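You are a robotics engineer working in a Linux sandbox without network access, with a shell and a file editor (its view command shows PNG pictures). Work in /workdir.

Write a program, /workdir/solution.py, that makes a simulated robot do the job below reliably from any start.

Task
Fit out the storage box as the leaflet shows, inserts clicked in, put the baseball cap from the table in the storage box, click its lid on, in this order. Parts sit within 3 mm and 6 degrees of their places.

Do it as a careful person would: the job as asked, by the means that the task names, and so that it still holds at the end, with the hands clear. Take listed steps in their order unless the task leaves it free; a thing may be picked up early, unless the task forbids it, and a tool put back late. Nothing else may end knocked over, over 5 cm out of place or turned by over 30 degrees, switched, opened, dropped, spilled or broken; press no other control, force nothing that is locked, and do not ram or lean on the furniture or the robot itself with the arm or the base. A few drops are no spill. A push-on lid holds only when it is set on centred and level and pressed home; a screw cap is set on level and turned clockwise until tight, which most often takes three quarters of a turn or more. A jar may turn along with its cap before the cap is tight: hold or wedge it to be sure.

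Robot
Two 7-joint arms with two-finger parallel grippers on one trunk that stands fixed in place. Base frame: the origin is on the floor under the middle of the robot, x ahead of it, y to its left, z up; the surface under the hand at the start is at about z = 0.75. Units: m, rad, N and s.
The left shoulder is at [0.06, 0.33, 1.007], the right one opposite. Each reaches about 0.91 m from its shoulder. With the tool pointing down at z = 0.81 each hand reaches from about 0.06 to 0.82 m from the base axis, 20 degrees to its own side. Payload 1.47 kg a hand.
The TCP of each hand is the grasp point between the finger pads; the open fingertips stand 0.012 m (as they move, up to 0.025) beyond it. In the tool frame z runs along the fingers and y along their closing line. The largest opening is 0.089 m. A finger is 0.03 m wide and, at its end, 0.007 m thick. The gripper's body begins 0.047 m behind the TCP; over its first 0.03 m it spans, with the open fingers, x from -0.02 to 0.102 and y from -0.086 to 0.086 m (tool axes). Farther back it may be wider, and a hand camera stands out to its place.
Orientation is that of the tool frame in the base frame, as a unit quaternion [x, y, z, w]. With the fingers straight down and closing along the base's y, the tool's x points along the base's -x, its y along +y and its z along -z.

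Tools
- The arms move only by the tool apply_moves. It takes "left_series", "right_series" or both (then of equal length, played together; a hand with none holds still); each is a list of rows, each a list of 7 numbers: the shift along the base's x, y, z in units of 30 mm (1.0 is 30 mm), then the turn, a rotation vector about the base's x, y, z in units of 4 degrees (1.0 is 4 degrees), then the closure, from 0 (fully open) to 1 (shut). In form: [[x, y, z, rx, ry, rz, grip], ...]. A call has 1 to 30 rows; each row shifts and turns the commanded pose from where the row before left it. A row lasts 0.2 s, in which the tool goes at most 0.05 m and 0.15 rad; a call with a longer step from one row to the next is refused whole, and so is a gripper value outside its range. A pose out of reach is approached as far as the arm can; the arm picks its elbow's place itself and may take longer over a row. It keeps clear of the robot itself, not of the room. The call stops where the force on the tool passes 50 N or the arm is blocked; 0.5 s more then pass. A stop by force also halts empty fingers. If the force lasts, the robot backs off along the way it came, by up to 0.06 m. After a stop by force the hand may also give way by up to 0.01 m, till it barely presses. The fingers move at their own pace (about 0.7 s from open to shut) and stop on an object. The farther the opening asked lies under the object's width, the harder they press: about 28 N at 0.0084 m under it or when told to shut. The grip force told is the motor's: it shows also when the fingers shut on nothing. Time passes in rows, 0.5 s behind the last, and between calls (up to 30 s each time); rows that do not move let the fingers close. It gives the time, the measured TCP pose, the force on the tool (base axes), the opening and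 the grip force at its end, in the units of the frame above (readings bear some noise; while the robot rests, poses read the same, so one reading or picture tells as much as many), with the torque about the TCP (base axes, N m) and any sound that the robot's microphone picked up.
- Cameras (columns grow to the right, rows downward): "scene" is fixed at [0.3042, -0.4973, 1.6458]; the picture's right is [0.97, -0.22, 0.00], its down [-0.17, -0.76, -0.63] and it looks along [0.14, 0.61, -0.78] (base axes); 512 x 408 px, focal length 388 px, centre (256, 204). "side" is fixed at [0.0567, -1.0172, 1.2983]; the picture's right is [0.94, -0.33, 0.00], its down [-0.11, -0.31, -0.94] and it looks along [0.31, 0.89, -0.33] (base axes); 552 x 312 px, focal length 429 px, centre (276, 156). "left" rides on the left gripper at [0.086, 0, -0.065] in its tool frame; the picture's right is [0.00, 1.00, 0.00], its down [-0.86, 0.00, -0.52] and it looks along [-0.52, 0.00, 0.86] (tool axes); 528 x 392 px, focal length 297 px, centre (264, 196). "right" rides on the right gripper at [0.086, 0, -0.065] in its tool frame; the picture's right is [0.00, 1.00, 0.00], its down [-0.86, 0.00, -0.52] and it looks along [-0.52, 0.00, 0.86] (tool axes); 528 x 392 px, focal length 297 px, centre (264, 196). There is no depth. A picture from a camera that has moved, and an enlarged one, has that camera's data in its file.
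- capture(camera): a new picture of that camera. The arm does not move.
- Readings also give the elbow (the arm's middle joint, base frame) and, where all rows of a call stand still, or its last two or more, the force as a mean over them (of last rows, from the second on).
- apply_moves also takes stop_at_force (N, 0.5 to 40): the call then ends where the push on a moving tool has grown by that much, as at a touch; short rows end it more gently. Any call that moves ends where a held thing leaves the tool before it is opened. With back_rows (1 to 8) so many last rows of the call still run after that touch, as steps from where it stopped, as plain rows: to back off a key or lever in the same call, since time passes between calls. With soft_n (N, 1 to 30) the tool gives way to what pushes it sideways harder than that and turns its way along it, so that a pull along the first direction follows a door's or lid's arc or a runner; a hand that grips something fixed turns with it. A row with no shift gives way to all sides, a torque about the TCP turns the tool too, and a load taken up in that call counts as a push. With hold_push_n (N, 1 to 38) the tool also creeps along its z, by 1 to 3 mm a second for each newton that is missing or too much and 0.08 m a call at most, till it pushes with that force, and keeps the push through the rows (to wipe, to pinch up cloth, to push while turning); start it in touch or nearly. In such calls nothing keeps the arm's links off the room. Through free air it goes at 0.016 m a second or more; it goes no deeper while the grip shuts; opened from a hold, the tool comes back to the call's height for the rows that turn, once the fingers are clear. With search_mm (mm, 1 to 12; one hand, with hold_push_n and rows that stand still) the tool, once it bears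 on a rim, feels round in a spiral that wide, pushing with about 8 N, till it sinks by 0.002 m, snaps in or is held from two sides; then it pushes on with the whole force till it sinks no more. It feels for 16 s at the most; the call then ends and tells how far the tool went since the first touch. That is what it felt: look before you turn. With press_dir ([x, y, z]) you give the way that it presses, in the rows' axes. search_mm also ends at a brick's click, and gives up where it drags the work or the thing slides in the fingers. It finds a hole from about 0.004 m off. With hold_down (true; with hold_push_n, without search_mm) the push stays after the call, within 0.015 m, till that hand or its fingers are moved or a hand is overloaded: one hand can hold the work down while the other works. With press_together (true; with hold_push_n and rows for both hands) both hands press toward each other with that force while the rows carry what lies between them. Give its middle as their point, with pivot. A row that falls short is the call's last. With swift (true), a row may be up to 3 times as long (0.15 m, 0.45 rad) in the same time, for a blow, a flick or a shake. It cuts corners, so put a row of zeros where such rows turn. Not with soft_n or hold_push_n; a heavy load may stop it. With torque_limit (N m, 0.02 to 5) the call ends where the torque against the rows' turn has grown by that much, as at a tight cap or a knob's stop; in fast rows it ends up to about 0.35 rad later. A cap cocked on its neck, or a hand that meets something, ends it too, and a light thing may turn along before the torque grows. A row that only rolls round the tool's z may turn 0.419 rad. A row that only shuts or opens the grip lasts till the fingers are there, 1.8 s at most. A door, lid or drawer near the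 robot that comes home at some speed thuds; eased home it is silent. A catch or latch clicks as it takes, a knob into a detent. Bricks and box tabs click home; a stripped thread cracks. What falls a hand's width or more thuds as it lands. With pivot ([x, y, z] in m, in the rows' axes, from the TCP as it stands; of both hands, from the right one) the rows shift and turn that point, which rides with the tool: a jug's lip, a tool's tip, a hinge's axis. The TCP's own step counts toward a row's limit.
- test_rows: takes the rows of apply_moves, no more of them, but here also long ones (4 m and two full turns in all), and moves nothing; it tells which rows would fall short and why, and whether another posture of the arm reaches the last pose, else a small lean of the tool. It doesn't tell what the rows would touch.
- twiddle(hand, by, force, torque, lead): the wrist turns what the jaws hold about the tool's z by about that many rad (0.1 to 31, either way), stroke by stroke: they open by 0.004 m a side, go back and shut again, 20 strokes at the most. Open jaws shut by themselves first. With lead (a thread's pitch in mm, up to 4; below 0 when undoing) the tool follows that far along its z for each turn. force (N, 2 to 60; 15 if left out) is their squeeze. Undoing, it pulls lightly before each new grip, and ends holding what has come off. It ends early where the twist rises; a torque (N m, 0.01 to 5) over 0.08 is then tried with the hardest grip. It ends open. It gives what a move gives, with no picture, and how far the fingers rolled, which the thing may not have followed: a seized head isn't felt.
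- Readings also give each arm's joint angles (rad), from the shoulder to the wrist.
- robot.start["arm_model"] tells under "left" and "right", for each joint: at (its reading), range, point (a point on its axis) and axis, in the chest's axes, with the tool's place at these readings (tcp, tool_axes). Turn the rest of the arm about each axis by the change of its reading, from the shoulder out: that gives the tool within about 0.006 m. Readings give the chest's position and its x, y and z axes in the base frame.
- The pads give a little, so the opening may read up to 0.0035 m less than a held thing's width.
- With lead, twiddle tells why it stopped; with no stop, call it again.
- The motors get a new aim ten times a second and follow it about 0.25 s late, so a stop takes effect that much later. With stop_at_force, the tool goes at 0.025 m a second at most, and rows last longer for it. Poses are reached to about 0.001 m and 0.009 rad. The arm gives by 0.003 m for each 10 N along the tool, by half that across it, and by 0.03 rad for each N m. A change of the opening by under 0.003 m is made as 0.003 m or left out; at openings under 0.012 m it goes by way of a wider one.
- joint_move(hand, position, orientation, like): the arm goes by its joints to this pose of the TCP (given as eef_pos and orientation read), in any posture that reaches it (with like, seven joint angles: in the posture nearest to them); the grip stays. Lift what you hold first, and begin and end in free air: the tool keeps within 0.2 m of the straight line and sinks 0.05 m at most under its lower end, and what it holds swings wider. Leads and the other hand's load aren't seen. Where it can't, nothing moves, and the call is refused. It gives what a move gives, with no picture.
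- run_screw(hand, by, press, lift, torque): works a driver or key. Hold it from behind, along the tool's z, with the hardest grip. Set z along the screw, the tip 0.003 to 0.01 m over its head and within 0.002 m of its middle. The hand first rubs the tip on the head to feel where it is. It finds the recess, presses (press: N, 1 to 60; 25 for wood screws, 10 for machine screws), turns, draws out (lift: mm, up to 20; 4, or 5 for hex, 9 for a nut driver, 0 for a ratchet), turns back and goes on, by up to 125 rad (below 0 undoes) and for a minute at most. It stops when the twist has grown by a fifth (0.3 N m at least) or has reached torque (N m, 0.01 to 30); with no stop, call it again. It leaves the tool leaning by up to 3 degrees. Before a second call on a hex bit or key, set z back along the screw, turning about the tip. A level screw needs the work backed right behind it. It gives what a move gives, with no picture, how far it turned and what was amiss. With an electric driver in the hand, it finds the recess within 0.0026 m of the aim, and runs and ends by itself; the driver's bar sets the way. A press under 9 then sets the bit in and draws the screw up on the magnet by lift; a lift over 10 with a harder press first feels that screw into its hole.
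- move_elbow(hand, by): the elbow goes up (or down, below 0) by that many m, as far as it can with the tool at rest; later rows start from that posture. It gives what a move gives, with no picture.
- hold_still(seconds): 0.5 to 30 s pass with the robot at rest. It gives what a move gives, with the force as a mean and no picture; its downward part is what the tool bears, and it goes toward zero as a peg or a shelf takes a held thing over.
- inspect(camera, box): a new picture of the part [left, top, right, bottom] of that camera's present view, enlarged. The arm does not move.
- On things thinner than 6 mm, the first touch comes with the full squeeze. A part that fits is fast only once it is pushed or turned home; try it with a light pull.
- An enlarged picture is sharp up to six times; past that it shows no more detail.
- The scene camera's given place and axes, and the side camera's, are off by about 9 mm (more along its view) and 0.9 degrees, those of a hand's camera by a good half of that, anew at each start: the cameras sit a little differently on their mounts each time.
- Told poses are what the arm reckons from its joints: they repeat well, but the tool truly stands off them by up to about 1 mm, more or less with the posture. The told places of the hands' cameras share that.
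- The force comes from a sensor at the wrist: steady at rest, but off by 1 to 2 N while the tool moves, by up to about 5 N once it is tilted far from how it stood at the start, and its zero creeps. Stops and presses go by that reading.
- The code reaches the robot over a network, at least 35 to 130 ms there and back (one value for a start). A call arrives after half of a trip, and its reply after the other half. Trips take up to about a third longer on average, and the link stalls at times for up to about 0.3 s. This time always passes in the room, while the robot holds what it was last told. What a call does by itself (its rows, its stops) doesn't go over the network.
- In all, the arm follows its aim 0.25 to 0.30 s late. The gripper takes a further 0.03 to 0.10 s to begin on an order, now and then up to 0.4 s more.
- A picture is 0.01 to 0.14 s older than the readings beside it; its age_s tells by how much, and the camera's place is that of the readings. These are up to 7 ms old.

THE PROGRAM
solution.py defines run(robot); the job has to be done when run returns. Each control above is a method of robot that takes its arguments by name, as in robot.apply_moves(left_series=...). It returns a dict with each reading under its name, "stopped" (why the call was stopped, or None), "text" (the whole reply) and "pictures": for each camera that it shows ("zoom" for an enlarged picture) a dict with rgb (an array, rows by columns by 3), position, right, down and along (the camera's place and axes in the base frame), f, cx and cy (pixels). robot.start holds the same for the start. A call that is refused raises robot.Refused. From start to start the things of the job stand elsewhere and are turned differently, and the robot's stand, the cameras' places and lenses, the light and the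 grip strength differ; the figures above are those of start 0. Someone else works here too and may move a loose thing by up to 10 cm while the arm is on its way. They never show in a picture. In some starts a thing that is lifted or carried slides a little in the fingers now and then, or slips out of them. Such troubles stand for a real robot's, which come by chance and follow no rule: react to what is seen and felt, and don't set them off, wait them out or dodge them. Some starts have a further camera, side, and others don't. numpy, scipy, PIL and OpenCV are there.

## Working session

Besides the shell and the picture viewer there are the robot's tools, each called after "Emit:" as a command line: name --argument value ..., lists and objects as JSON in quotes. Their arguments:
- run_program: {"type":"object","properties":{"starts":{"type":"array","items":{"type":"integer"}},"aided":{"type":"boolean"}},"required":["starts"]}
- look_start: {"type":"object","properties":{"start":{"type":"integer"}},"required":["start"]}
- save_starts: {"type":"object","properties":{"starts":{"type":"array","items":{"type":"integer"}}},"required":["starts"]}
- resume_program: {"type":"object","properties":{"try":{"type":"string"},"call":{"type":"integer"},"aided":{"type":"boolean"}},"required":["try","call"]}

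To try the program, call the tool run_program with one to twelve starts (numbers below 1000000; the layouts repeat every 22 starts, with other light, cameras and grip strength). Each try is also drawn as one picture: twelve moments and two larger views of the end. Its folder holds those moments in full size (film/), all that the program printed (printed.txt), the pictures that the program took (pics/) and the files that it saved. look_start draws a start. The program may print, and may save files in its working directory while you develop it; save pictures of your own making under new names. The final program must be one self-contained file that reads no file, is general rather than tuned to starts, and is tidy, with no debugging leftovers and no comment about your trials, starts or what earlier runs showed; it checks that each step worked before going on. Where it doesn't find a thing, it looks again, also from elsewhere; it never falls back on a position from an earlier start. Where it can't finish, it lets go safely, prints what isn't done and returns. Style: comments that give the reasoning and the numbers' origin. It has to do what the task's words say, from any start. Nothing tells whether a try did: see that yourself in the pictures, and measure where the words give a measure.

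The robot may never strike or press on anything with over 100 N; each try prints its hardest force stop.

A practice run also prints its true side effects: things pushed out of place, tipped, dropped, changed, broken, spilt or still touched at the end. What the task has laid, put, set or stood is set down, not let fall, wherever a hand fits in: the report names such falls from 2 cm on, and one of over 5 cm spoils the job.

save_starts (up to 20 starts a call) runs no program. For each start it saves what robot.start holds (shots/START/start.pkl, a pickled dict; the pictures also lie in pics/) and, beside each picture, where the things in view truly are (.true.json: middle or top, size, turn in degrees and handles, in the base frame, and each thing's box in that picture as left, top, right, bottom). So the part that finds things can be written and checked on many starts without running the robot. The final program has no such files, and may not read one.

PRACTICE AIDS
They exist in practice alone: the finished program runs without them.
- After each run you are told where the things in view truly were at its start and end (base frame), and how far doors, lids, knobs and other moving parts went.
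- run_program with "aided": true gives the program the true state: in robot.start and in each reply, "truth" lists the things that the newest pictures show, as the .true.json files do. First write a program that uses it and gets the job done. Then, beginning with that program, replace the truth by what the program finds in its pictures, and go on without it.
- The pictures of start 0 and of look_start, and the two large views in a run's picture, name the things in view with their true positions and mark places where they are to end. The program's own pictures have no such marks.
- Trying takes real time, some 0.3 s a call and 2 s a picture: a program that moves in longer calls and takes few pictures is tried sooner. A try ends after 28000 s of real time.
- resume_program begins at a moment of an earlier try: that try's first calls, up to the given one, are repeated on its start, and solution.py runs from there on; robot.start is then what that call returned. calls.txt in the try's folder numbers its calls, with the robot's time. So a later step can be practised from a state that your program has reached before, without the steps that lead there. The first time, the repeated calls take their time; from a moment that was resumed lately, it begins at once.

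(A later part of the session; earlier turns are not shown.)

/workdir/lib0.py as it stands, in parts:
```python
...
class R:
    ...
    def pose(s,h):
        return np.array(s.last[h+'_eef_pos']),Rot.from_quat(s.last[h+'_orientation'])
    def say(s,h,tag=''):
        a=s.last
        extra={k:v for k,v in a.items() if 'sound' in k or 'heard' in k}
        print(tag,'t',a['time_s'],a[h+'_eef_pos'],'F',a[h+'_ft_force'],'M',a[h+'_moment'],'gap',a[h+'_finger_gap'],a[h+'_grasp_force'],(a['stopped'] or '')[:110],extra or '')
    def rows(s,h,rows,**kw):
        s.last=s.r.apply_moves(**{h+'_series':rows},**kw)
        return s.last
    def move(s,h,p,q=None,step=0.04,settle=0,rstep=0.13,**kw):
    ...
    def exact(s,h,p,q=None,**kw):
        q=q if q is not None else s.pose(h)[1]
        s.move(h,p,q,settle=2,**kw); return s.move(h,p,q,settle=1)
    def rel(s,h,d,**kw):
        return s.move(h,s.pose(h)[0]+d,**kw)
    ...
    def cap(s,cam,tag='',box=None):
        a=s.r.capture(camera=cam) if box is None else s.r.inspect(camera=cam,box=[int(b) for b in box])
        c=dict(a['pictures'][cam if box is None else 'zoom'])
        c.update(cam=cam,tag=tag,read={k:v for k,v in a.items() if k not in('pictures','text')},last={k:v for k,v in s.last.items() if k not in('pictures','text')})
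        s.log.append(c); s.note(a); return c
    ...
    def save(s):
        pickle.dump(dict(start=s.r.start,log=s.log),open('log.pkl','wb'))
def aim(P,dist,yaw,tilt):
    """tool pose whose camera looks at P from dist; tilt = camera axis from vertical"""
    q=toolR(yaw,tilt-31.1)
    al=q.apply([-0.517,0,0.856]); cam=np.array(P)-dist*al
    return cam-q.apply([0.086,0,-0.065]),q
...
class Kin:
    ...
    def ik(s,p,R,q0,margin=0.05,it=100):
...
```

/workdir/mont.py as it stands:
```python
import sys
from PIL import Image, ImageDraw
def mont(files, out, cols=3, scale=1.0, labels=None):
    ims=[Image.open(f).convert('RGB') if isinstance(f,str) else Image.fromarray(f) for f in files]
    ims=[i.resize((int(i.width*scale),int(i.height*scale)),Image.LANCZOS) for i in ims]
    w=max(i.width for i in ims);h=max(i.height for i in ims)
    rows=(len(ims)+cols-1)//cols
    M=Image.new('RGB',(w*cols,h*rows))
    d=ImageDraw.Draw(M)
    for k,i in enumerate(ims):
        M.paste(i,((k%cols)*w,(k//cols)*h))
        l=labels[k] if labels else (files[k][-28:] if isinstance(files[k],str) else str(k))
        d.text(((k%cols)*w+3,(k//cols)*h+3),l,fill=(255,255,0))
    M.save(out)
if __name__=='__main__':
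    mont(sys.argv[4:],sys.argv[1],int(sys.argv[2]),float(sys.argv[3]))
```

Emit:
run_program --starts '[11]' --aided true

```text
start 11: the program ran to its end; ended at 53 s after 42 calls; force stops 0; side effects: none; picture: runs/009_start11/film.png
truly, at the start (base frame, m): storage box middle [0.649, 0.302, 0.8], turned -90.0 degrees; crown support middle [0.458, 0.009, 0.779], turned -5.0 degrees; brim rest middle [0.398, -0.324, 0.768], turned -39.0 degrees; cedar ring middle [0.364, -0.216, 0.766], turned -89.0 degrees; drying capsule middle [0.52, -0.326, 0.768], turned 12.0 degrees; cedar ring middle [0.434, -0.214, 0.766], turned -89.0 degrees; drying capsule middle [0.479, -0.264, 0.768], turned -70.0 degrees; baseball cap middle [0.759, 0.046, 0.764], its own corners [[0.622, 0.127, 0.753], [0.624, -0.02, 0.752], [0.838, -0.03, 0.77], [0.834, 0.101, 0.756]], 72% lying open; storage box top [0.649, 0.302, 0.753], turned -90.0 degrees; box lid middle [0.597, 0.616, 0.758], turned -92.0 degrees; cap storage board middle [0.432, -0.089, 0.754], turned -89.0 degrees
truly, at the end (base frame, m): storage box middle [0.653, 0.294, 0.8], turned -91.0 degrees; crown support middle [0.657, 0.293, 0.774], turned -91.0 degrees; brim rest middle [0.398, -0.324, 0.768], turned -39.0 degrees; cedar ring middle [0.364, -0.216, 0.766], turned -89.0 degrees; drying capsule middle [0.52, -0.326, 0.768], turned 12.0 degrees; cedar ring middle [0.434, -0.214, 0.766], turned -89.0 degrees; drying capsule middle [0.479, -0.264, 0.768], turned -70.0 degrees; baseball cap middle [0.759, 0.046, 0.764], its own corners [[0.622, 0.127, 0.753], [0.624, -0.02, 0.752], [0.838, -0.03, 0.77], [0.834, 0.101, 0.756]], 72% lying open; storage box top [0.653, 0.294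, 0.753], turned -91.0 degrees; box lid middle [0.597, 0.616, 0.758], turned -92.0 degrees; cap storage leaflet middle [0.973, 0.238, 0.883], turned -91.0 degrees
4]}
over t 20.8 [0.6888, 0.2574, 0.9345] F [-0.4, -0.2, -0.9] M [-0.03, -0.1, 0.0] gap 0.004 25.8  
[0.14, 0.593, -0.033, 1.312, 0.019, 1.234, 0.105]
{'name': 'crown support', 'centre': [0.648, 0.301, 0.915], 'size': [0.176, 0.308, 0.042], 'yaw': -90.0, 'tilt': 0, 'foot_top_z': [0.892, 0.937]}
low t 22.7 [0.6894, 0.2561, 0.8242] F [0.0, -0.3, -0.6] M [-0.01, -0.05, 0.0] gap 0.004 25.6  
!! [0.689 0.257 0.784] t 25.2 [0.6889, 0.2567, 0.7936] F [-0.5, 0.0, -0.1] M [-0.05, -0.17, 0.01] gap 0.004 26.4 stopped in row 10 (left hand): the force on the tool changed by as much as was asked; the commanded pose now l 
touch t 25.2 [0.6889, 0.2567, 0.7936] F [-0.5, 0.0, -0.1] M [-0.05, -0.17, 0.01] gap 0.004 26.4 stopped in row 10 (left hand): the force on the tool changed by as much as was asked; the commanded pose now l 
{'name': 'crown support', 'centre': [0.648, 0.3, 0.774], 'size': [0.176, 0.308, 0.042], 'yaw': -90.0, 'tilt': 0, 'foot_top_z': [0.753, 0.795]} {'name': 'storage box', 'centre': [0.649, 0.302, 0.8], 'size': [0.224, 0.358, 0.1], 'yaw': -90.0, 'tilt': 0, 'foot_top_z': [0.75, 0.85]}
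push10 t 26.9 [0.6905, 0.2565, 0.7936] F [-2.2, -0.5, 10.0] M [0.03, 0.18, 0.0] gap 0.004 25.6  
[]
push20 t 28.4 [0.6928, 0.2567, 0.7931] F [-3.8, 0.5, 18.0] M [0.01, -0.11, 0.02] gap 0.004 26.3  
[]
push30 t 30.0 [0.6945, 0.2564, 0.7928] F [-7.0, 1.1, 27.8] M [0.07, 0.2, -0.05] gap 0.004 26.2  
[]
push38 t 31.6 [0.6956, 0.2561, 0.7925] F [-10.6, 1.3, 36.0] M [0.06, 0.15, 0.0] gap 0.004 26.1  
[]
{'name': 'crown support', 'centre': [0.655, 0.3, 0.774], 'size': [0.176, 0.308, 0.042], 'yaw': -90.0, 'tilt': 0, 'foot_top_z': [0.753, 0.795]} {'name': 'storage box', 'centre': [0.652, 0.302, 0.8], 'size': [0.224, 0.358, 0.1], 'yaw': -90.0, 'tilt': 0, 'foot_top_z': [0.75, 0.85]}
!! [0.696 0.256 0.802] t 33.6 [0.6964, 0.2562, 0.7922] F [1.6, -0.3, 20.9] M [0.06, -0.12, -0.06] gap 0.004 26.1  
pull t 33.6 [0.6964, 0.2562, 0.7922] F [1.6, -0.3, 20.9] M [0.06, -0.12, -0.06] gap 0.004 26.1  
{'name': 'crown support', 'centre': [0.656, 0.3, 0.774], 'size': [0.176, 0.308, 0.042], 'yaw': -90.0, 'tilt': 0, 'foot_top_z': [0.753, 0.795]} {'name': 'storage box', 'centre': [0.652, 0.302, 0.8], 'size': [0.224, 0.358, 0.1], 'yaw': -90.0, 'tilt': 0, 'foot_top_z': [0.75, 0.85]}
!! [0.696 0.256 0.777] t 34.7 [0.6962, 0.2562, 0.7923] F [-0.5, -0.1, 0.3] M [0.04, -0.17, 0.02] gap 0.004 25.6 stopped in row 2 (left hand): the force on the tool changed by as much as was asked; the commanded pose now li
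```

```bash
cd /workdir; head -9 runs/009_start11/printed.txt | cut -c1-200; python3 - <<'E'
import pickle
from mont import mont
D=pickle.load(open('runs/009_start11/log.pkl','rb'))
print([t['centre'] for c in D['log'] for t in c['read']['truth'] if t['name']=='storage box' and 'centre' in t])
mont([c['rgb'] for c in D['log'][:3]+D['log'][5:]][:15],'v/a.png',5,0.72)
E
```

```text
jm t 8.3 [0.5059, 0.045, 0.9992] F [-0.5, -0.2, 0.2] M [0.02, -0.07, 0.0] gap 0.0888 0.1  
[0.757, 0.185, -0.206, 1.724, 0.04, 1.237, 2.026]
at t 12.5 [0.5062, 0.045, 0.7987] F [-0.3, 0.2, -0.3] M [-0.03, -0.05, 0.0] gap 0.0268 0.1  
[0.646, 0.426, -0.084, 2.0, 0.063, 0.712, 1.998]
shut t 13.7 [0.5061, 0.0451, 0.7985] F [-0.2, 0.1, -0.2] M [0.01, -0.02, -0.01] gap 0.004 25.6  
up t 16.4 [0.5062, 0.0452, 0.938] F [-0.5, 0.1, -1.4] M [0.0, -0.12, -0.01] gap 0.004 26.3  
{'name': 'crown support', 'centre': [0.459, 0.009, 0.918], 'size': [0.176, 0.308, 0.042], 'yaw': -5.0, 'tilt': 0, 'foot_top_z': [0.897, 0.94]}
over t 20.8 [0.6888, 0.2574, 0.9345] F [-0.4, -0.2, -0.9] M [-0.03, -0.1, 0.0] gap 0.004 25.8  
[0.14, 0.593, -0.033, 1.312, 0.019, 1.234, 0.105]
[[0.649, 0.302, 0.8], [0.649, 0.302, 0.8], [0.649, 0.302, 0.8], [0.652, 0.302, 0.8], [0.652, 0.302, 0.8], [0.653, 0.294, 0.8], [0.653, 0.294, 0.8], [0.653, 0.294, 0.8], [0.653, 0.294, 0.8], [0.653, 0.294, 0.8], [0.653, 0.294, 0.8], [0.653, 0.294, 0.8], [0.653, 0.294, 0.8], [0.653, 0.294, 0.8], [0.653, 0.294, 0.8], [0.653, 0.294, 0.8], [0.653, 0.294, 0.8]]
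```

View /workdir/v/a.png

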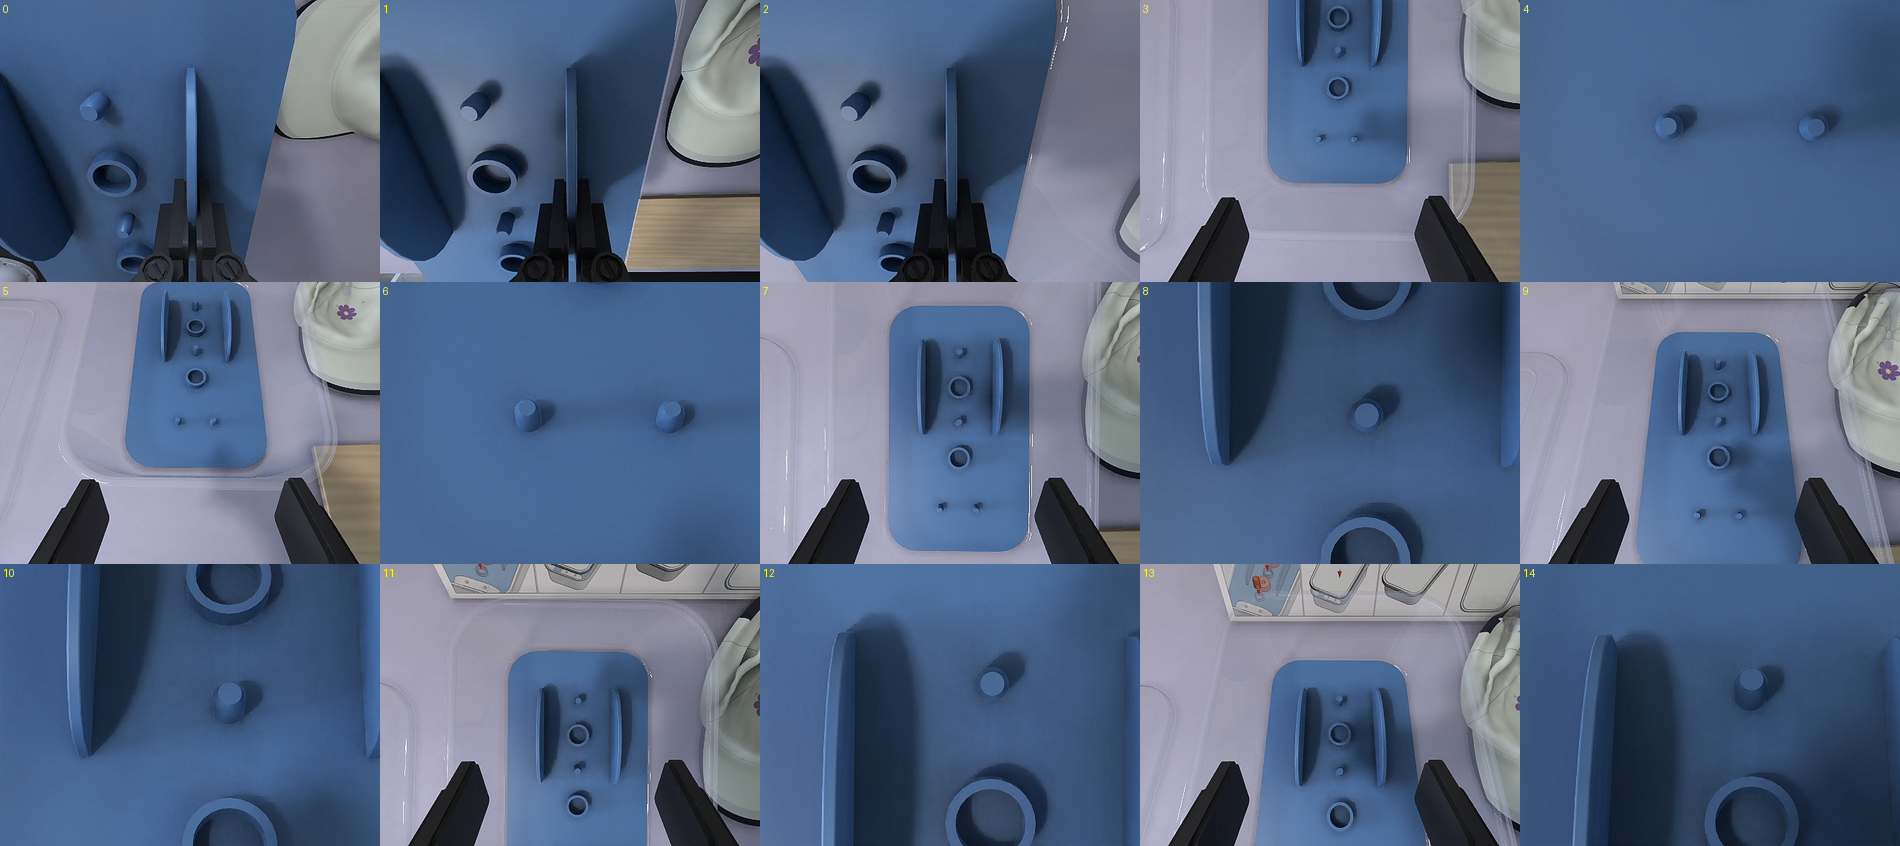

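```bash
cd /workdir
cat runs/009_start11/calls.txt | head -16 | tr '\n' ';'
cat >> lib0.py <<'E'
def natural(r,K,h,p,q):
    sh=K.pt[0];az=np.arctan2(p[1]-sh[1],p[0]-sh[0])
    like,e=K.ik(np.array(p),q.as_matrix(),[az*(-1 if h=='left' else 1),0.2,0,1.3,0,1.1,0])
    r.last=r.r.joint_move(hand=h,position=list(p),orientation=list(q.as_quat()),like=list(like))
def other(r): return [l for l in r.last['text'].split('\n') if not l.startswith(('left_','right_','left j','right j','chest','time','stopped'))]
def press(r,h,F,step=0.004,verbose=True):
    p0,q0=r.pose(h);tot=np.zeros(3);az=p0[:2]-[0.06,0.33];az/=np.linalg.norm(az)
    for k in range(14):
        p,q=r.pose(h);f=r.last[h+'_ft_force'][2]
        if f>F-1.5: break
        dz=min(step,(F-f)*0.0004)
        d=np.r_[p0[:2]-p[:2]-0.3*dz*az,-dz];tot+=d
        r.rows(h,[list(d/0.03)+[0,0,0,r.grip[h]]])
        if verbose or other(r): r.say(h,'p%.4f'%tot[2]);print(other(r),end='')
        if r.last['stopped']: break
    r.rows(h,[list(-tot/0.03/2)+[0,0,0,r.grip[h]]]*2);r.say(h,'back')
def tr(r,h,*names):
    c=r.cap(h)
    for t in c['read']['truth']:
        if t['name'] in names and 'centre' in t: print('   ',t['name'],t['centre'],t.get('yaw'),t.get('tilt'),t.get('foot_top_z'))
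    return c
E
cp lib0.py solution.py; cat >> solution.py <<'E'
def run(robot):
    r=R(robot);h='left';r.grip[h]=1
    p,q=r.pose(h)
    T=np.array([0.6889+0.001,0.2567+0.002,0.7936])
    r.exact(h,T+[0,0,0.02],q);tr(r,h,'crown support','storage box')
    r.move(h,T+[0,0,-0.01],q,step=0.002,stop_at_force=4);r.say(h,'touch');tr(r,h,'crown support','storage box')
    press(r,h,47);tr(r,h,'crown support','storage box')
    r.rel(h,[0,0,0.01],step=0.003,settle=3);r.say(h,'pull');tr(r,h,'crown support','storage box')
E
```

```text
1 2.6 s apply_moves;2 8.3 s joint_move;3 10.0 s apply_moves;4 11.1 s apply_moves;5 12.5 s apply_moves;6 13.7 s apply_moves;7 16.4 s apply_moves;8 16.5 s capture;9 19.9 s apply_moves;10 20.8 s apply_moves;11 20.9 s capture;12 22.7 s apply_moves;13 25.2 s apply_moves;14 25.3 s capture;15 26.9 s apply_moves;16 28.4 s apply_moves;
```

Emit:
resume_program --try "009_start11" --call 11 --aided true

```text
start 11: the program ran to its end; ended at 40 s after 21 calls; force stops 0; side effects: store support is still touched; picture: runs/010_start11/film.png
truly, at the start (base frame, m): storage box middle [0.649, 0.302, 0.8], turned -90.0 degrees; crown support middle [0.458, 0.009, 0.779], turned -5.0 degrees; brim rest middle [0.398, -0.324, 0.768], turned -39.0 degrees; cedar ring middle [0.364, -0.216, 0.766], turned -89.0 degrees; drying capsule middle [0.52, -0.326, 0.768], turned 12.0 degrees; cedar ring middle [0.434, -0.214, 0.766], turned -89.0 degrees; drying capsule middle [0.479, -0.264, 0.768], turned -70.0 degrees; baseball cap middle [0.759, 0.046, 0.764], its own corners [[0.622, 0.127, 0.753], [0.624, -0.02, 0.752], [0.838, -0.03, 0.77], [0.834, 0.101, 0.756]], 72% lying open; storage box top [0.649, 0.302, 0.753],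 turned -90.0 degrees; box lid middle [0.597, 0.616, 0.758], turned -92.0 degrees; cap storage board middle [0.432, -0.089, 0.754], turned -89.0 degrees
truly, at the end (base frame, m): storage box middle [0.656, 0.3, 0.8], turned -90.0 degrees; crown support middle [0.666, 0.299, 0.828], turned -90.0 degrees; brim rest middle [0.398, -0.324, 0.768], turned -39.0 degrees; cedar ring middle [0.364, -0.216, 0.766], turned -89.0 degrees; drying capsule middle [0.52, -0.326, 0.768], turned 12.0 degrees; cedar ring middle [0.434, -0.214, 0.766], turned -89.0 degrees; drying capsule middle [0.479, -0.264, 0.768], turned -70.0 degrees; baseball cap middle [0.759, 0.046, 0.764], its own corners [[0.622, 0.127, 0.753], [0.624, -0.02, 0.752], [0.838, -0.03, 0.77], [0.834, 0.101, 0.756]], 72% lying open; storage box top [0.656, 0.3, 0.753], turned -90.0 degrees; box lid middle [0.597, 0.616, 0.758], turned -92.0 degrees; cap storage leaflet middle [0.973, 0.238, 0.883], turned -91.0 degrees; cap storage board middle [0.432, -0.089, 0.754], turned -89.0 degrees
    storage box [0.649, 0.302, 0.8] -90.0 0 [0.75, 0.85]
    crown support [0.65, 0.302, 0.794] -90.0 0 [0.772, 0.816]
!! [0.69  0.259 0.784] t 27.0 [0.6896, 0.2591, 0.7935] F [-0.4, -0.1, 0.6] M [0.0, 0.19, 0.01] gap 0.004 26.5 stopped in row 14 (left hand): the force on the tool changed by as much as was asked; the commanded pose now l 
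touch t 27.0 [0.6896, 0.2591, 0.7935] F [-0.4, -0.1, 0.6] M [0.0, 0.19, 0.01] gap 0.004 26.5 stopped in row 14 (left hand): the force on the tool changed by as much as was asked; the commanded pose now l 
    storage box [0.649, 0.302, 0.8] -90.0 0 [0.75, 0.85]
    crown support [0.649, 0.303, 0.774] -90.0 0 [0.753, 0.795]
p-0.0040 t 27.9 [0.6898, 0.2589, 0.7935] F [-1.2, -0.4, 4.0] M [0.01, -0.36, 0.01] gap 0.004 26.2  
[]p-0.0080 t 28.8 [0.6898, 0.2589, 0.7934] F [-3.0, 0.7, 10.6] M [0.02, 0.15, 0.0] gap 0.004 25.7  
[]p-0.0120 t 29.5 [0.6897, 0.2589, 0.7934] F [-0.9, 0.0, 12.4] M [0.06, 0.13, -0.03] gap 0.004 25.9  
[]p-0.0160 t 30.3 [0.6896, 0.2589, 0.7933] F [-3.1, -0.1, 17.9] M [0.09, 0.02, -0.04] gap 0.004 25.8  
[]p-0.0200 t 31.1 [0.6895, 0.2589, 0.7932] F [-5.6, -0.1, 23.6] M [0.1, -0.04, -0.03] gap 0.004 26.0  
[]p-0.0240 t 31.9 [0.6895, 0.2589, 0.7931] F [-7.5, 0.0, 28.8] M [0.07, -0.01, -0.01] gap 0.004 25.6  
[]p-0.0280 t 32.6 [0.6895, 0.2589, 0.793] F [-7.5, -0.8, 33.4] M [0.09, -0.06, 0.02] gap 0.004 26.0  
[]p-0.0320 t 33.4 [0.6896, 0.2589, 0.7926] F [-7.4, 0.0, 37.5] M [0.11, 0.1, 0.03] gap 0.004 26.5  
[]p-0.0358 t 34.2 [0.6897, 0.2588, 0.7906] F [-6.8, 0.0, 39.1] M [0.0, 0.08, 0.02] gap 0.004 25.6  
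[]p-0.0390 t 35.0 [0.6903, 0.2589, 0.7886] F [-3.2, -0.9, 39.2] M [0.01, 0.01, 0.05] gap 0.004 26.4  
[]p-0.0421 t 35.7 [0.6902, 0.2589, 0.7865] F [-2.8, -1.3, 39.6] M [0.01, -0.04, 0.04] gap 0.004 26.1  
[]p-0.0450 t 37.0 [0.6902, 0.2592, 0.7837] F [-0.6, -1.3, 1.1] M [0.24, -0.03, 0.05] gap 0.004 25.7 stopped in row 1 (left hand): the arm was blocked; the commanded pose is now the measured one 
['stops so far: 1']back t 38.0 [0.7052, 0.2553, 0.8289] F [0.4, -0.1, -1.3] M [-0.04, 0.03, 0.0] gap 0.004 25.6  
    storage box [0.655, 0.3, 0.8] -90.0 0 [0.75, 0.85]
    crown support [0.665, 0.299, 0.819] -90.0 0 [0.797, 0.84]
pull t 40.0 [0.7058, 0.255, 0.8383] F [-0.4, 0.2, -1.0] M [-0.09, -0.09, 0.0] gap 0.004 25.8  
    storage box [0.656, 0.3, 0.8] -90.0 0 [0.75, 0.85]
    crown support [0.666, 0.299, 0.828] -90.0 0 [0.806, 0.85]
```

```bash
cd /workdir
cp lib0.py solution.py; cat >> solution.py <<'E'
def run(robot):
    r=R(robot)
    K={h:Kin(robot.start,h) for h in('left','right')}
    natural(r,K['right'],'right',*aim([0.42,-0.22,0.75],0.45,180,0))
    natural(r,K['left'],'left',*aim([0.58,0.30,0.75],0.48,180,0))
    robot.hold_still(seconds=0.5)
    a=r.cap('right','survey');b=r.cap('left','survey')
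    T={}
    for c in (robot.start,a['read'],b['read']):
        for t in c['truth']:
            if 'centre' in t: T[(t['name'],tuple(t['centre']))]=t
    rng=np.random.default_rng(int(robot.start['left_eef_pos'][0]*1e4))
    h='left'
    B=np.array(r.truth['storage box']['centre']);L=B+[-0.06,0.31,-0.04]
    r.move(h,*aim(B+[0.02,0,-0.05],0.36,180,0),settle=4);r.cap(h,'box')
    r.move(h,*aim(L,0.36,200,0),settle=4);r.cap(h,'lid')
    r.move(h,*aim(L+[-0.08,0.05,0],0.26,200,0),settle=4);r.cap(h,'lid2')
    h='right'
    for (name,c),t in sorted(T.items(),key=lambda k:k[0][1][1]):
        if name in('brim rest','cedar ring','drying capsule'):
            az=np.degrees(np.arctan2(c[1]+0.33,c[0]-0.06))
            r.move(h,*aim(np.array(c)+np.r_[rng.normal(size=2)*0.01,0],0.21,az+180+rng.uniform(-70,70),rng.uniform(5,31)),settle=3)
            r.cap(h,name)['thing']=t
    r.save()
E
```

```text
(no output)
```

Emit:
run_program --starts '[0,1,2,3,4,5,6,7,9,10,14]' --aided true

```text
start 0: the program ran to its end; ended at 34 s after 21 calls; force stops 0; side effects: none; picture: runs/011_start0/film.png
truly, at the start (base frame, m): storage box middle [0.652, 0.4, 0.8], turned -90.0 degrees; crown support middle [0.503, 0.096, 0.779], turned -41.0 degrees; brim rest middle [0.39, -0.218, 0.768], turned 0.0 degrees; cedar ring middle [0.386, -0.114, 0.766], turned -89.0 degrees; drying capsule middle [0.552, -0.114, 0.768], turned 98.0 degrees; cedar ring middle [0.467, -0.126, 0.766], turned -17.0 degrees; drying capsule middle [0.509, -0.277, 0.76], turned 45.0 degrees; baseball cap middle [0.766, 0.153, 0.766], its own corners [[0.63, 0.236, 0.754], [0.63, 0.09, 0.758], [0.843, 0.073, 0.77], [0.841, 0.204, 0.754]], 72% lying open; storage box top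 [0.652, 0.4, 0.753], turned -90.0 degrees; box lid middle [0.598, 0.713, 0.758], turned -92.0 degrees; cap storage board middle [0.455, 0.012, 0.754], turned -89.0 degrees
truly, at the end (base frame, m): storage box middle [0.652, 0.4, 0.8], turned -90.0 degrees; crown support middle [0.503, 0.096, 0.779], turned -41.0 degrees; brim rest middle [0.39, -0.218, 0.768], turned 0.0 degrees; cedar ring middle [0.386, -0.114, 0.766], turned -89.0 degrees; drying capsule middle [0.552, -0.114, 0.768], turned 98.0 degrees; cedar ring middle [0.467, -0.126, 0.766], turned -17.0 degrees; drying capsule middle [0.509, -0.277, 0.76], turned 45.0 degrees; baseball cap middle [0.766, 0.153, 0.766], its own corners [[0.63, 0.236, 0.754], [0.63, 0.09, 0.758], [0.843, 0.073, 0.77], [0.841, 0.204, 0.754]], 72% lying open; storage box top [0.652, 0.4, 0.753], turned -90.0 degrees; box lid middle [0.598, 0.713, 0.758], turned -92.0 degrees; cap storage board middle [0.455, 0.012, 0.754], turned -89.0 degrees; cap brush middle [0.609, -0.528, 0.766], turned -62.0 degrees

start 1: the program ran to its end; ended at 29 s after 21 calls; force stops 0; side effects: none; picture: runs/011_start1/film.png
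truly, at the start (base frame, m): storage box middle [0.663, 0.208, 0.8], turned -88.0 degrees; crown support middle [0.536, -0.069, 0.779], turned 111.0 degrees; brim rest middle [0.441, -0.383, 0.768], turned -176.0 degrees; cedar ring middle [0.405, -0.318, 0.766], turned -72.0 degrees; drying capsule middle [0.543, -0.332, 0.768], turned 6.0 degrees; cedar ring middle [0.461, -0.297, 0.766], turned -91.0 degrees; drying capsule middle [0.579, -0.361, 0.76], turned 8.0 degrees; baseball cap middle [0.761, -0.054, 0.771], its own corners [[0.623, 0.027, 0.768], [0.624, -0.12, 0.764], [0.839, -0.131, 0.764], [0.835, 0.0, 0.753]], 72% lying open; storage box top [0.663, 0.208, 0.753], turned -88.0 degrees; box lid middle [0.6, 0.52, 0.758], turned -90.0 degrees; cap storage board middle [0.464, -0.172, 0.754], turned -91.0 degrees
truly, at the end (base frame, m): storage box middle [0.663, 0.208, 0.8], turned -88.0 degrees; crown support middle [0.536, -0.069, 0.779], turned 111.0 degrees; brim rest middle [0.441, -0.383, 0.768], turned -176.0 degrees; cedar ring middle [0.405, -0.318, 0.766], turned -72.0 degrees; drying capsule middle [0.543, -0.332, 0.768], turned 6.0 degrees; cedar ring middle [0.461, -0.297, 0.766], turned -91.0 degrees; drying capsule middle [0.579, -0.361, 0.76], turned 8.0 degrees; baseball cap middle [0.761, -0.054, 0.771], its own corners [[0.623, 0.027, 0.768], [0.624, -0.12, 0.764], [0.839, -0.131, 0.764], [0.835, 0.0, 0.753]], 72% lying open; storage box top [0.663, 0.208, 0.753], turned -88.0 degrees; box lid middle [0.6, 0.52, 0.758], turned -90.0 degrees; cap storage board middle [0.464, -0.172, 0.754], turned -91.0 degrees

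start 2: the program ran to its end; ended at 34 s after 21 calls; force stops 0; side effects: none; picture: runs/011_start2/film.png
truly, at the start (base frame, m): storage box middle [0.609, 0.341, 0.8], turned -92.0 degrees; crown support middle [0.412, 0.105, 0.779], turned 85.0 degrees; brim rest middle [0.334, -0.244, 0.768], turned -165.0 degrees; cedar ring middle [0.508, -0.238, 0.766], turned -157.0 degrees; drying capsule middle [0.536, -0.087, 0.76], turned 22.0 degrees; cedar ring middle [0.462, -0.092, 0.766], turned 160.0 degrees; drying capsule middle [0.445, -0.176, 0.768], turned -174.0 degrees; baseball cap middle [0.711, 0.098, 0.766], its own corners [[0.572, 0.177, 0.758], [0.576, 0.031, 0.756], [0.789, 0.021, 0.77], [0.785, 0.153, 0.756]], 73% lying open; storage box top [0.609, 0.341, 0.753], turned -92.0 degrees; box lid middle [0.565, 0.657, 0.758], turned -94.0 degrees; cap storage board middle [0.415, -0.035, 0.754], turned -90.0 degrees
truly, at the end (base frame, m): storage box middle [0.609, 0.341, 0.8], turned -92.0 degrees; crown support middle [0.412, 0.105, 0.779], turned 85.0 degrees; brim rest middle [0.334, -0.244, 0.768], turned -165.0 degrees; cedar ring middle [0.508, -0.238, 0.766], turned -157.0 degrees; drying capsule middle [0.536, -0.087, 0.76], turned 22.0 degrees; cedar ring middle [0.462, -0.092, 0.766], turned 160.0 degrees; drying capsule middle [0.445, -0.176, 0.768], turned -174.0 degrees; baseball cap middle [0.711, 0.098, 0.766], its own corners [[0.572, 0.177, 0.758], [0.576, 0.031, 0.756], [0.789, 0.021, 0.77], [0.785, 0.153, 0.756]], 73% lying open; storage box top [0.609, 0.341, 0.753], turned -92.0 degrees; box lid middle [0.565, 0.657, 0.758], turned -94.0 degrees; cap storage board middle [0.415, -0.035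, 0.754], turned -90.0 degrees

start 3: the program ran to its end; ended at 31 s after 21 calls; force stops 0; side effects: none; picture: runs/011_start3/film.png
truly, at the start (base frame, m): storage box middle [0.613, 0.358, 0.8], turned -88.0 degrees; crown support middle [0.477, 0.045, 0.779], turned 113.0 degrees; brim rest middle [0.404, -0.266, 0.768], turned 156.0 degrees; cedar ring middle [0.368, -0.158, 0.766], turned -15.0 degrees; drying capsule middle [0.55, -0.223, 0.76], turned 3.0 degrees; cedar ring middle [0.448, -0.181, 0.766], turned 91.0 degrees; drying capsule middle [0.48, -0.117, 0.768], turned 67.0 degrees; baseball cap middle [0.711, 0.097, 0.769], its own corners [[0.573, 0.177, 0.76], [0.575, 0.031, 0.767], [0.79, 0.021, 0.766], [0.786, 0.151, 0.754]], 73% lying open; storage box top [0.613, 0.358, 0.753], turned -88.0 degrees; box lid middle [0.55, 0.67, 0.758], turned -90.0 degrees; cap storage board middle [0.415, -0.022, 0.754], turned -87.0 degrees
truly, at the end (base frame, m): storage box middle [0.613, 0.358, 0.8], turned -88.0 degrees; crown support middle [0.477, 0.045, 0.779], turned 113.0 degrees; brim rest middle [0.404, -0.266, 0.768], turned 156.0 degrees; cedar ring middle [0.368, -0.158, 0.766], turned -15.0 degrees; drying capsule middle [0.55, -0.223, 0.76], turned 3.0 degrees; cedar ring middle [0.448, -0.181, 0.766], turned 91.0 degrees; drying capsule middle [0.48, -0.117, 0.768], turned 67.0 degrees; baseball cap middle [0.711, 0.097, 0.769], its own corners [[0.573, 0.177, 0.76], [0.575, 0.031, 0.767], [0.79, 0.021, 0.766], [0.786, 0.151, 0.754]], 73% lying open; storage box top [0.613, 0.358, 0.753], turned -88.0 degrees; box lid middle [0.55, 0.67, 0.758], turned -90.0 degrees; cap storage board middle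 [0.415, -0.022, 0.754], turned -87.0 degrees

start 4: the program ran to its end; ended at 30 s after 21 calls; force stops 0; side effects: none; picture: runs/011_start4/film.png
truly, at the start (base frame, m): storage box middle [0.649, 0.307, 0.8], turned -88.0 degrees; crown support middle [0.556, -0.025, 0.779], turned 65.0 degrees; brim rest middle [0.37, -0.305, 0.768], turned 48.0 degrees; cedar ring middle [0.572, -0.261, 0.766], turned -65.0 degrees; drying capsule middle [0.453, -0.285, 0.768], turned -58.0 degrees; cedar ring middle [0.5, -0.21, 0.766], turned 147.0 degrees; drying capsule middle [0.512, -0.273, 0.768], turned 178.0 degrees; baseball cap middle [0.758, 0.049, 0.766], its own corners [[0.621, 0.13, 0.753], [0.622, -0.017, 0.762], [0.836, -0.028, 0.774], [0.833, 0.103, 0.756]], 72% lying open; storage box top [0.649, 0.307, 0.753], turned -88.0 degrees; box lid middle [0.588, 0.619, 0.758], turned -90.0 degrees; cap storage board middle [0.48, -0.081, 0.754], turned -92.0 degrees
truly, at the end (base frame, m): storage box middle [0.649, 0.307, 0.8], turned -88.0 degrees; crown support middle [0.556, -0.025, 0.779], turned 65.0 degrees; brim rest middle [0.37, -0.305, 0.768], turned 48.0 degrees; cedar ring middle [0.572, -0.261, 0.766], turned -65.0 degrees; drying capsule middle [0.453, -0.285, 0.768], turned -58.0 degrees; cedar ring middle [0.5, -0.21, 0.766], turned 147.0 degrees; drying capsule middle [0.512, -0.273, 0.768], turned 178.0 degrees; baseball cap middle [0.758, 0.049, 0.766], its own corners [[0.621, 0.13, 0.753], [0.622, -0.017, 0.762], [0.836, -0.028, 0.774], [0.833, 0.103, 0.756]], 72% lying open; storage box top [0.649, 0.307, 0.753], turned -88.0 degrees; box lid middle [0.588, 0.619, 0.758], turned -90.0 degrees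; cap storage board middle [0.48, -0.081, 0.754], turned -92.0 degrees

start 5: the program ran to its end; ended at 28 s after 21 calls; force stops 0; side effects: none; picture: runs/011_start5/film.png
truly, at the start (base frame, m): storage box middle [0.62, 0.198, 0.8], turned -91.0 degrees; crown support middle [0.512, -0.113, 0.779], turned -127.0 degrees; brim rest middle [0.402, -0.42, 0.768], turned -59.0 degrees; cedar ring middle [0.359, -0.323, 0.766], turned -91.0 degrees; drying capsule middle [0.484, -0.359, 0.768], turned 168.0 degrees; cedar ring middle [0.429, -0.325, 0.766], turned -91.0 degrees; drying capsule middle [0.518, -0.405, 0.768], turned 160.0 degrees; baseball cap middle [0.712, -0.056, 0.775], its own corners [[0.571, 0.016, 0.76], [0.578, -0.124, 0.803], [0.79, -0.13, 0.76], [0.784, -0.001, 0.752]], 71% lying open; storage box top [0.62, 0.198, 0.753], turned -91.0 degrees; box lid middle [0.573, 0.513, 0.758], turned -93.0 degrees; cap storage board middle [0.431, -0.2, 0.754], turned -91.0 degrees
truly, at the end (base frame, m): storage box middle [0.62, 0.198, 0.8], turned -91.0 degrees; crown support middle [0.512, -0.113, 0.779], turned -127.0 degrees; brim rest middle [0.402, -0.42, 0.768], turned -59.0 degrees; cedar ring middle [0.359, -0.323, 0.766], turned -91.0 degrees; drying capsule middle [0.484, -0.359, 0.768], turned 168.0 degrees; cedar ring middle [0.429, -0.325, 0.766], turned -91.0 degrees; drying capsule middle [0.518, -0.405, 0.768], turned 160.0 degrees; baseball cap middle [0.712, -0.056, 0.775], its own corners [[0.571, 0.016, 0.76], [0.578, -0.124, 0.803], [0.79, -0.13, 0.76], [0.784, -0.001, 0.752]], 71% lying open; storage box top [0.62, 0.198, 0.753], turned -91.0 degrees; box lid middle [0.573, 0.513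, 0.758], turned -93.0 degrees; cap storage board middle [0.431, -0.2, 0.754], turned -91.0 degrees

start 6: the program ran to its end; ended at 28 s after 21 calls; force stops 0; side effects: none; picture: runs/011_start6/film.png
truly, at the start (base frame, m): storage box middle [0.575, 0.2, 0.8], turned -89.0 degrees; crown support middle [0.382, -0.049, 0.779], turned -98.0 degrees; brim rest middle [0.355, -0.436, 0.765], turned 5.0 degrees; cedar ring middle [0.306, -0.365, 0.766], turned -172.0 degrees; drying capsule middle [0.36, -0.385, 0.768], turned 15.0 degrees; cedar ring middle [0.447, -0.233, 0.766], turned 111.0 degrees; drying capsule middle [0.432, -0.301, 0.768], turned 101.0 degrees; baseball cap middle [0.661, -0.052, 0.767], its own corners [[0.522, 0.027, 0.759], [0.526, -0.12, 0.761], [0.74, -0.129, 0.768], [0.735, 0.003, 0.755]], 72% lying open; storage box top [0.575, 0.2, 0.753], turned -89.0 degrees; box lid middle [0.515, 0.513, 0.758], turned -91.0 degrees; cap storage board middle [0.374, -0.183, 0.754], turned -90.0 degrees
truly, at the end (base frame, m): storage box middle [0.575, 0.2, 0.8], turned -89.0 degrees; crown support middle [0.382, -0.049, 0.779], turned -98.0 degrees; brim rest middle [0.355, -0.436, 0.765], turned 5.0 degrees; cedar ring middle [0.306, -0.365, 0.766], turned -172.0 degrees; drying capsule middle [0.36, -0.385, 0.768], turned 15.0 degrees; cedar ring middle [0.447, -0.233, 0.766], turned 111.0 degrees; drying capsule middle [0.432, -0.301, 0.768], turned 101.0 degrees; baseball cap middle [0.661, -0.052, 0.767], its own corners [[0.522, 0.027, 0.759], [0.526, -0.12, 0.761], [0.74, -0.129, 0.768], [0.735, 0.003, 0.755]], 72% lying open; storage box top [0.575, 0.2, 0.753], turned -89.0 degrees; box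 lid middle [0.515, 0.513, 0.758], turned -91.0 degrees; cap storage board middle [0.374, -0.183, 0.754], turned -90.0 degrees

start 7: the program ran to its end; ended at 32 s after 21 calls; force stops 0; side effects: none; picture: runs/011_start7/film.png
truly, at the start (base frame, m): storage box middle [0.619, 0.294, 0.8], turned -88.0 degrees; crown support middle [0.54, 0.047, 0.78], turned -96.0 degrees; brim rest middle [0.432, -0.334, 0.768], turned -156.0 degrees; cedar ring middle [0.493, -0.253, 0.766], turned 120.0 degrees; drying capsule middle [0.549, -0.296, 0.768], turned -64.0 degrees; cedar ring middle [0.562, -0.112, 0.766], turned -90.0 degrees; drying capsule middle [0.382, -0.123, 0.768], turned -44.0 degrees; baseball cap middle [0.766, 0.047, 0.774], its own corners [[0.629, 0.127, 0.779], [0.634, -0.018, 0.783], [0.843, -0.033, 0.765], [0.835, 0.097, 0.759]], 68% lying open; storage box top [0.619, 0.294, 0.753], turned -88.0 degrees; box lid middle [0.556, 0.606, 0.758], turned -90.0 degrees; cap storage board middle [0.466, -0.094, 0.754], turned -84.0 degrees
truly, at the end (base frame, m): storage box middle [0.619, 0.294, 0.8], turned -88.0 degrees; crown support middle [0.54, 0.047, 0.78], turned -96.0 degrees; brim rest middle [0.432, -0.334, 0.768], turned -156.0 degrees; cedar ring middle [0.493, -0.253, 0.766], turned 120.0 degrees; drying capsule middle [0.549, -0.296, 0.768], turned -64.0 degrees; cedar ring middle [0.562, -0.112, 0.766], turned -90.0 degrees; drying capsule middle [0.382, -0.123, 0.768], turned -44.0 degrees; baseball cap middle [0.766, 0.047, 0.774], its own corners [[0.629, 0.127, 0.779], [0.634, -0.018, 0.783], [0.843, -0.033, 0.765], [0.835, 0.097, 0.759]], 68% lying open; storage box top [0.619,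 0.294, 0.753], turned -88.0 degrees; box lid middle [0.556, 0.606, 0.758], turned -90.0 degrees; cap storage board middle [0.466, -0.094, 0.754], turned -84.0 degrees

start 9: the program ran to its end; ended at 29 s after 21 calls; force stops 0; side effects: none; picture: runs/011_start9/film.png
truly, at the start (base frame, m): storage box middle [0.457, 0.298, 0.8], turned -90.0 degrees; crown support middle [0.4, 0.08, 0.779], turned 91.0 degrees; brim rest middle [0.294, -0.309, 0.768], turned -45.0 degrees; cedar ring middle [0.272, -0.2, 0.766], turned -92.0 degrees; drying capsule middle [0.408, -0.244, 0.768], turned 54.0 degrees; cedar ring middle [0.407, -0.331, 0.763], turned -1.0 degrees; drying capsule middle [0.349, -0.191, 0.768], turned 66.0 degrees; baseball cap middle [0.66, 0.045, 0.766], its own corners [[0.522, 0.125, 0.766], [0.525, -0.022, 0.757], [0.74, -0.03, 0.768], [0.734, 0.101, 0.756]], 73% lying open; storage box top [0.457, 0.298, 0.753], turned -90.0 degrees; box lid middle [0.405, 0.613, 0.758], turned -92.0 degrees; cap storage board middle [0.346, -0.077, 0.754], turned -92.0 degrees
truly, at the end (base frame, m): storage box middle [0.457, 0.298, 0.8], turned -90.0 degrees; crown support middle [0.4, 0.08, 0.779], turned 91.0 degrees; brim rest middle [0.294, -0.309, 0.768], turned -45.0 degrees; cedar ring middle [0.272, -0.2, 0.766], turned -92.0 degrees; drying capsule middle [0.408, -0.244, 0.768], turned 54.0 degrees; cedar ring middle [0.407, -0.331, 0.763], turned -1.0 degrees; drying capsule middle [0.349, -0.191, 0.768], turned 66.0 degrees; baseball cap middle [0.66, 0.045, 0.766], its own corners [[0.522, 0.125, 0.766], [0.525, -0.022, 0.757], [0.74, -0.03, 0.768], [0.734, 0.101, 0.756]], 73% lying open; storage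 box top [0.457, 0.298, 0.753], turned -90.0 degrees; box lid middle [0.405, 0.613, 0.758], turned -92.0 degrees; cap storage board middle [0.346, -0.077, 0.754], turned -92.0 degrees
!! [ 0.284 -0.298  0.882] t 21.3 [0.2967, -0.2986, 0.8832] F [0.3, 0.9, 1.2] M [-0.14, 0.11, -0.06] gap 0.0888 0.1

start 10: the program ran to its end; ended at 33 s after 21 calls; force stops 0; side effects: none; picture: runs/011_start10/film.png
truly, at the start (base frame, m): storage box middle [0.559, 0.252, 0.8], turned -89.0 degrees; crown support middle [0.464, -0.042, 0.779], turned -126.0 degrees; brim rest middle [0.31, -0.295, 0.768], turned -85.0 degrees; cedar ring middle [0.403, -0.263, 0.766], turned 86.0 degrees; drying capsule middle [0.417, -0.341, 0.768], turned 33.0 degrees; cedar ring middle [0.492, -0.387, 0.764], turned -152.0 degrees; drying capsule middle [0.557, -0.391, 0.76], turned -41.0 degrees; baseball cap middle [0.712, 0.0, 0.766], its own corners [[0.577, 0.084, 0.753], [0.574, -0.063, 0.762], [0.788, -0.079, 0.769], [0.788, 0.052, 0.754]], 73% lying open; storage box top [0.559, 0.252, 0.753], turned -89.0 degrees; box lid middle [0.503, 0.565, 0.758], turned -91.0 degrees; cap storage board middle [0.411, -0.138, 0.754], turned -92.0 degrees
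truly, at the end (base frame, m): storage box middle [0.559, 0.252, 0.8], turned -89.0 degrees; crown support middle [0.464, -0.042, 0.779], turned -126.0 degrees; brim rest middle [0.31, -0.295, 0.768], turned -85.0 degrees; cedar ring middle [0.403, -0.263, 0.766], turned 86.0 degrees; drying capsule middle [0.417, -0.341, 0.768], turned 33.0 degrees; cedar ring middle [0.492, -0.387, 0.764], turned -152.0 degrees; drying capsule middle [0.557, -0.391, 0.76], turned -41.0 degrees; baseball cap middle [0.712, 0.0, 0.766], its own corners [[0.577, 0.084, 0.753], [0.574, -0.063, 0.762], [0.788, -0.079, 0.769], [0.788, 0.052, 0.754]], 73% lying open; storage box top [0.559, 0.252, 0.753], turned -89.0 degrees; box lid middle [0.503, 0.565, 0.758], turned -91.0 degrees; cap storage board middle [0.411, -0.138, 0.754], turned -92.0 degrees

start 14: the program ran to its end; ended at 32 s after 21 calls; force stops 0; side effects: none; picture: runs/011_start14/film.png
truly, at the start (base frame, m): storage box middle [0.593, 0.257, 0.8], turned -88.0 degrees; crown support middle [0.444, -0.026, 0.779], turned -92.0 degrees; brim rest middle [0.32, -0.249, 0.768], turned -119.0 degrees; cedar ring middle [0.405, -0.262, 0.766], turned 84.0 degrees; drying capsule middle [0.495, -0.241, 0.773], turned -89.0 degrees; cedar ring middle [0.48, -0.166, 0.766], turned -65.0 degrees; drying capsule middle [0.29, -0.404, 0.76], turned 38.0 degrees; baseball cap middle [0.716, -0.001, 0.768], its own corners [[0.577, 0.077, 0.76], [0.582, -0.069, 0.765], [0.795, -0.079, 0.767], [0.789, 0.053, 0.754]], 73% lying open; storage box top [0.593, 0.257, 0.753], turned -88.0 degrees; box lid middle [0.532, 0.569, 0.758], turned -90.0 degrees; cap storage board middle [0.42, -0.118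, 0.754], turned -89.0 degrees
truly, at the end (base frame, m): storage box middle [0.593, 0.257, 0.8], turned -88.0 degrees; crown support middle [0.444, -0.026, 0.779], turned -92.0 degrees; brim rest middle [0.32, -0.249, 0.768], turned -119.0 degrees; cedar ring middle [0.405, -0.262, 0.766], turned 84.0 degrees; drying capsule middle [0.495, -0.241, 0.773], turned -89.0 degrees; cedar ring middle [0.48, -0.166, 0.766], turned -65.0 degrees; drying capsule middle [0.29, -0.404, 0.76], turned 38.0 degrees; baseball cap middle [0.716, -0.001, 0.768], its own corners [[0.577, 0.077, 0.76], [0.582, -0.069, 0.765], [0.795, -0.079, 0.767], [0.789, 0.053, 0.754]], 73% lying open; storage box top [0.593, 0.257, 0.753], turned -88.0 degrees; box lid middle [0.532, 0.569, 0.758], turned -90.0 degrees; cap storage board middle [0.42, -0.118, 0.754], turned -89.0 degrees
```

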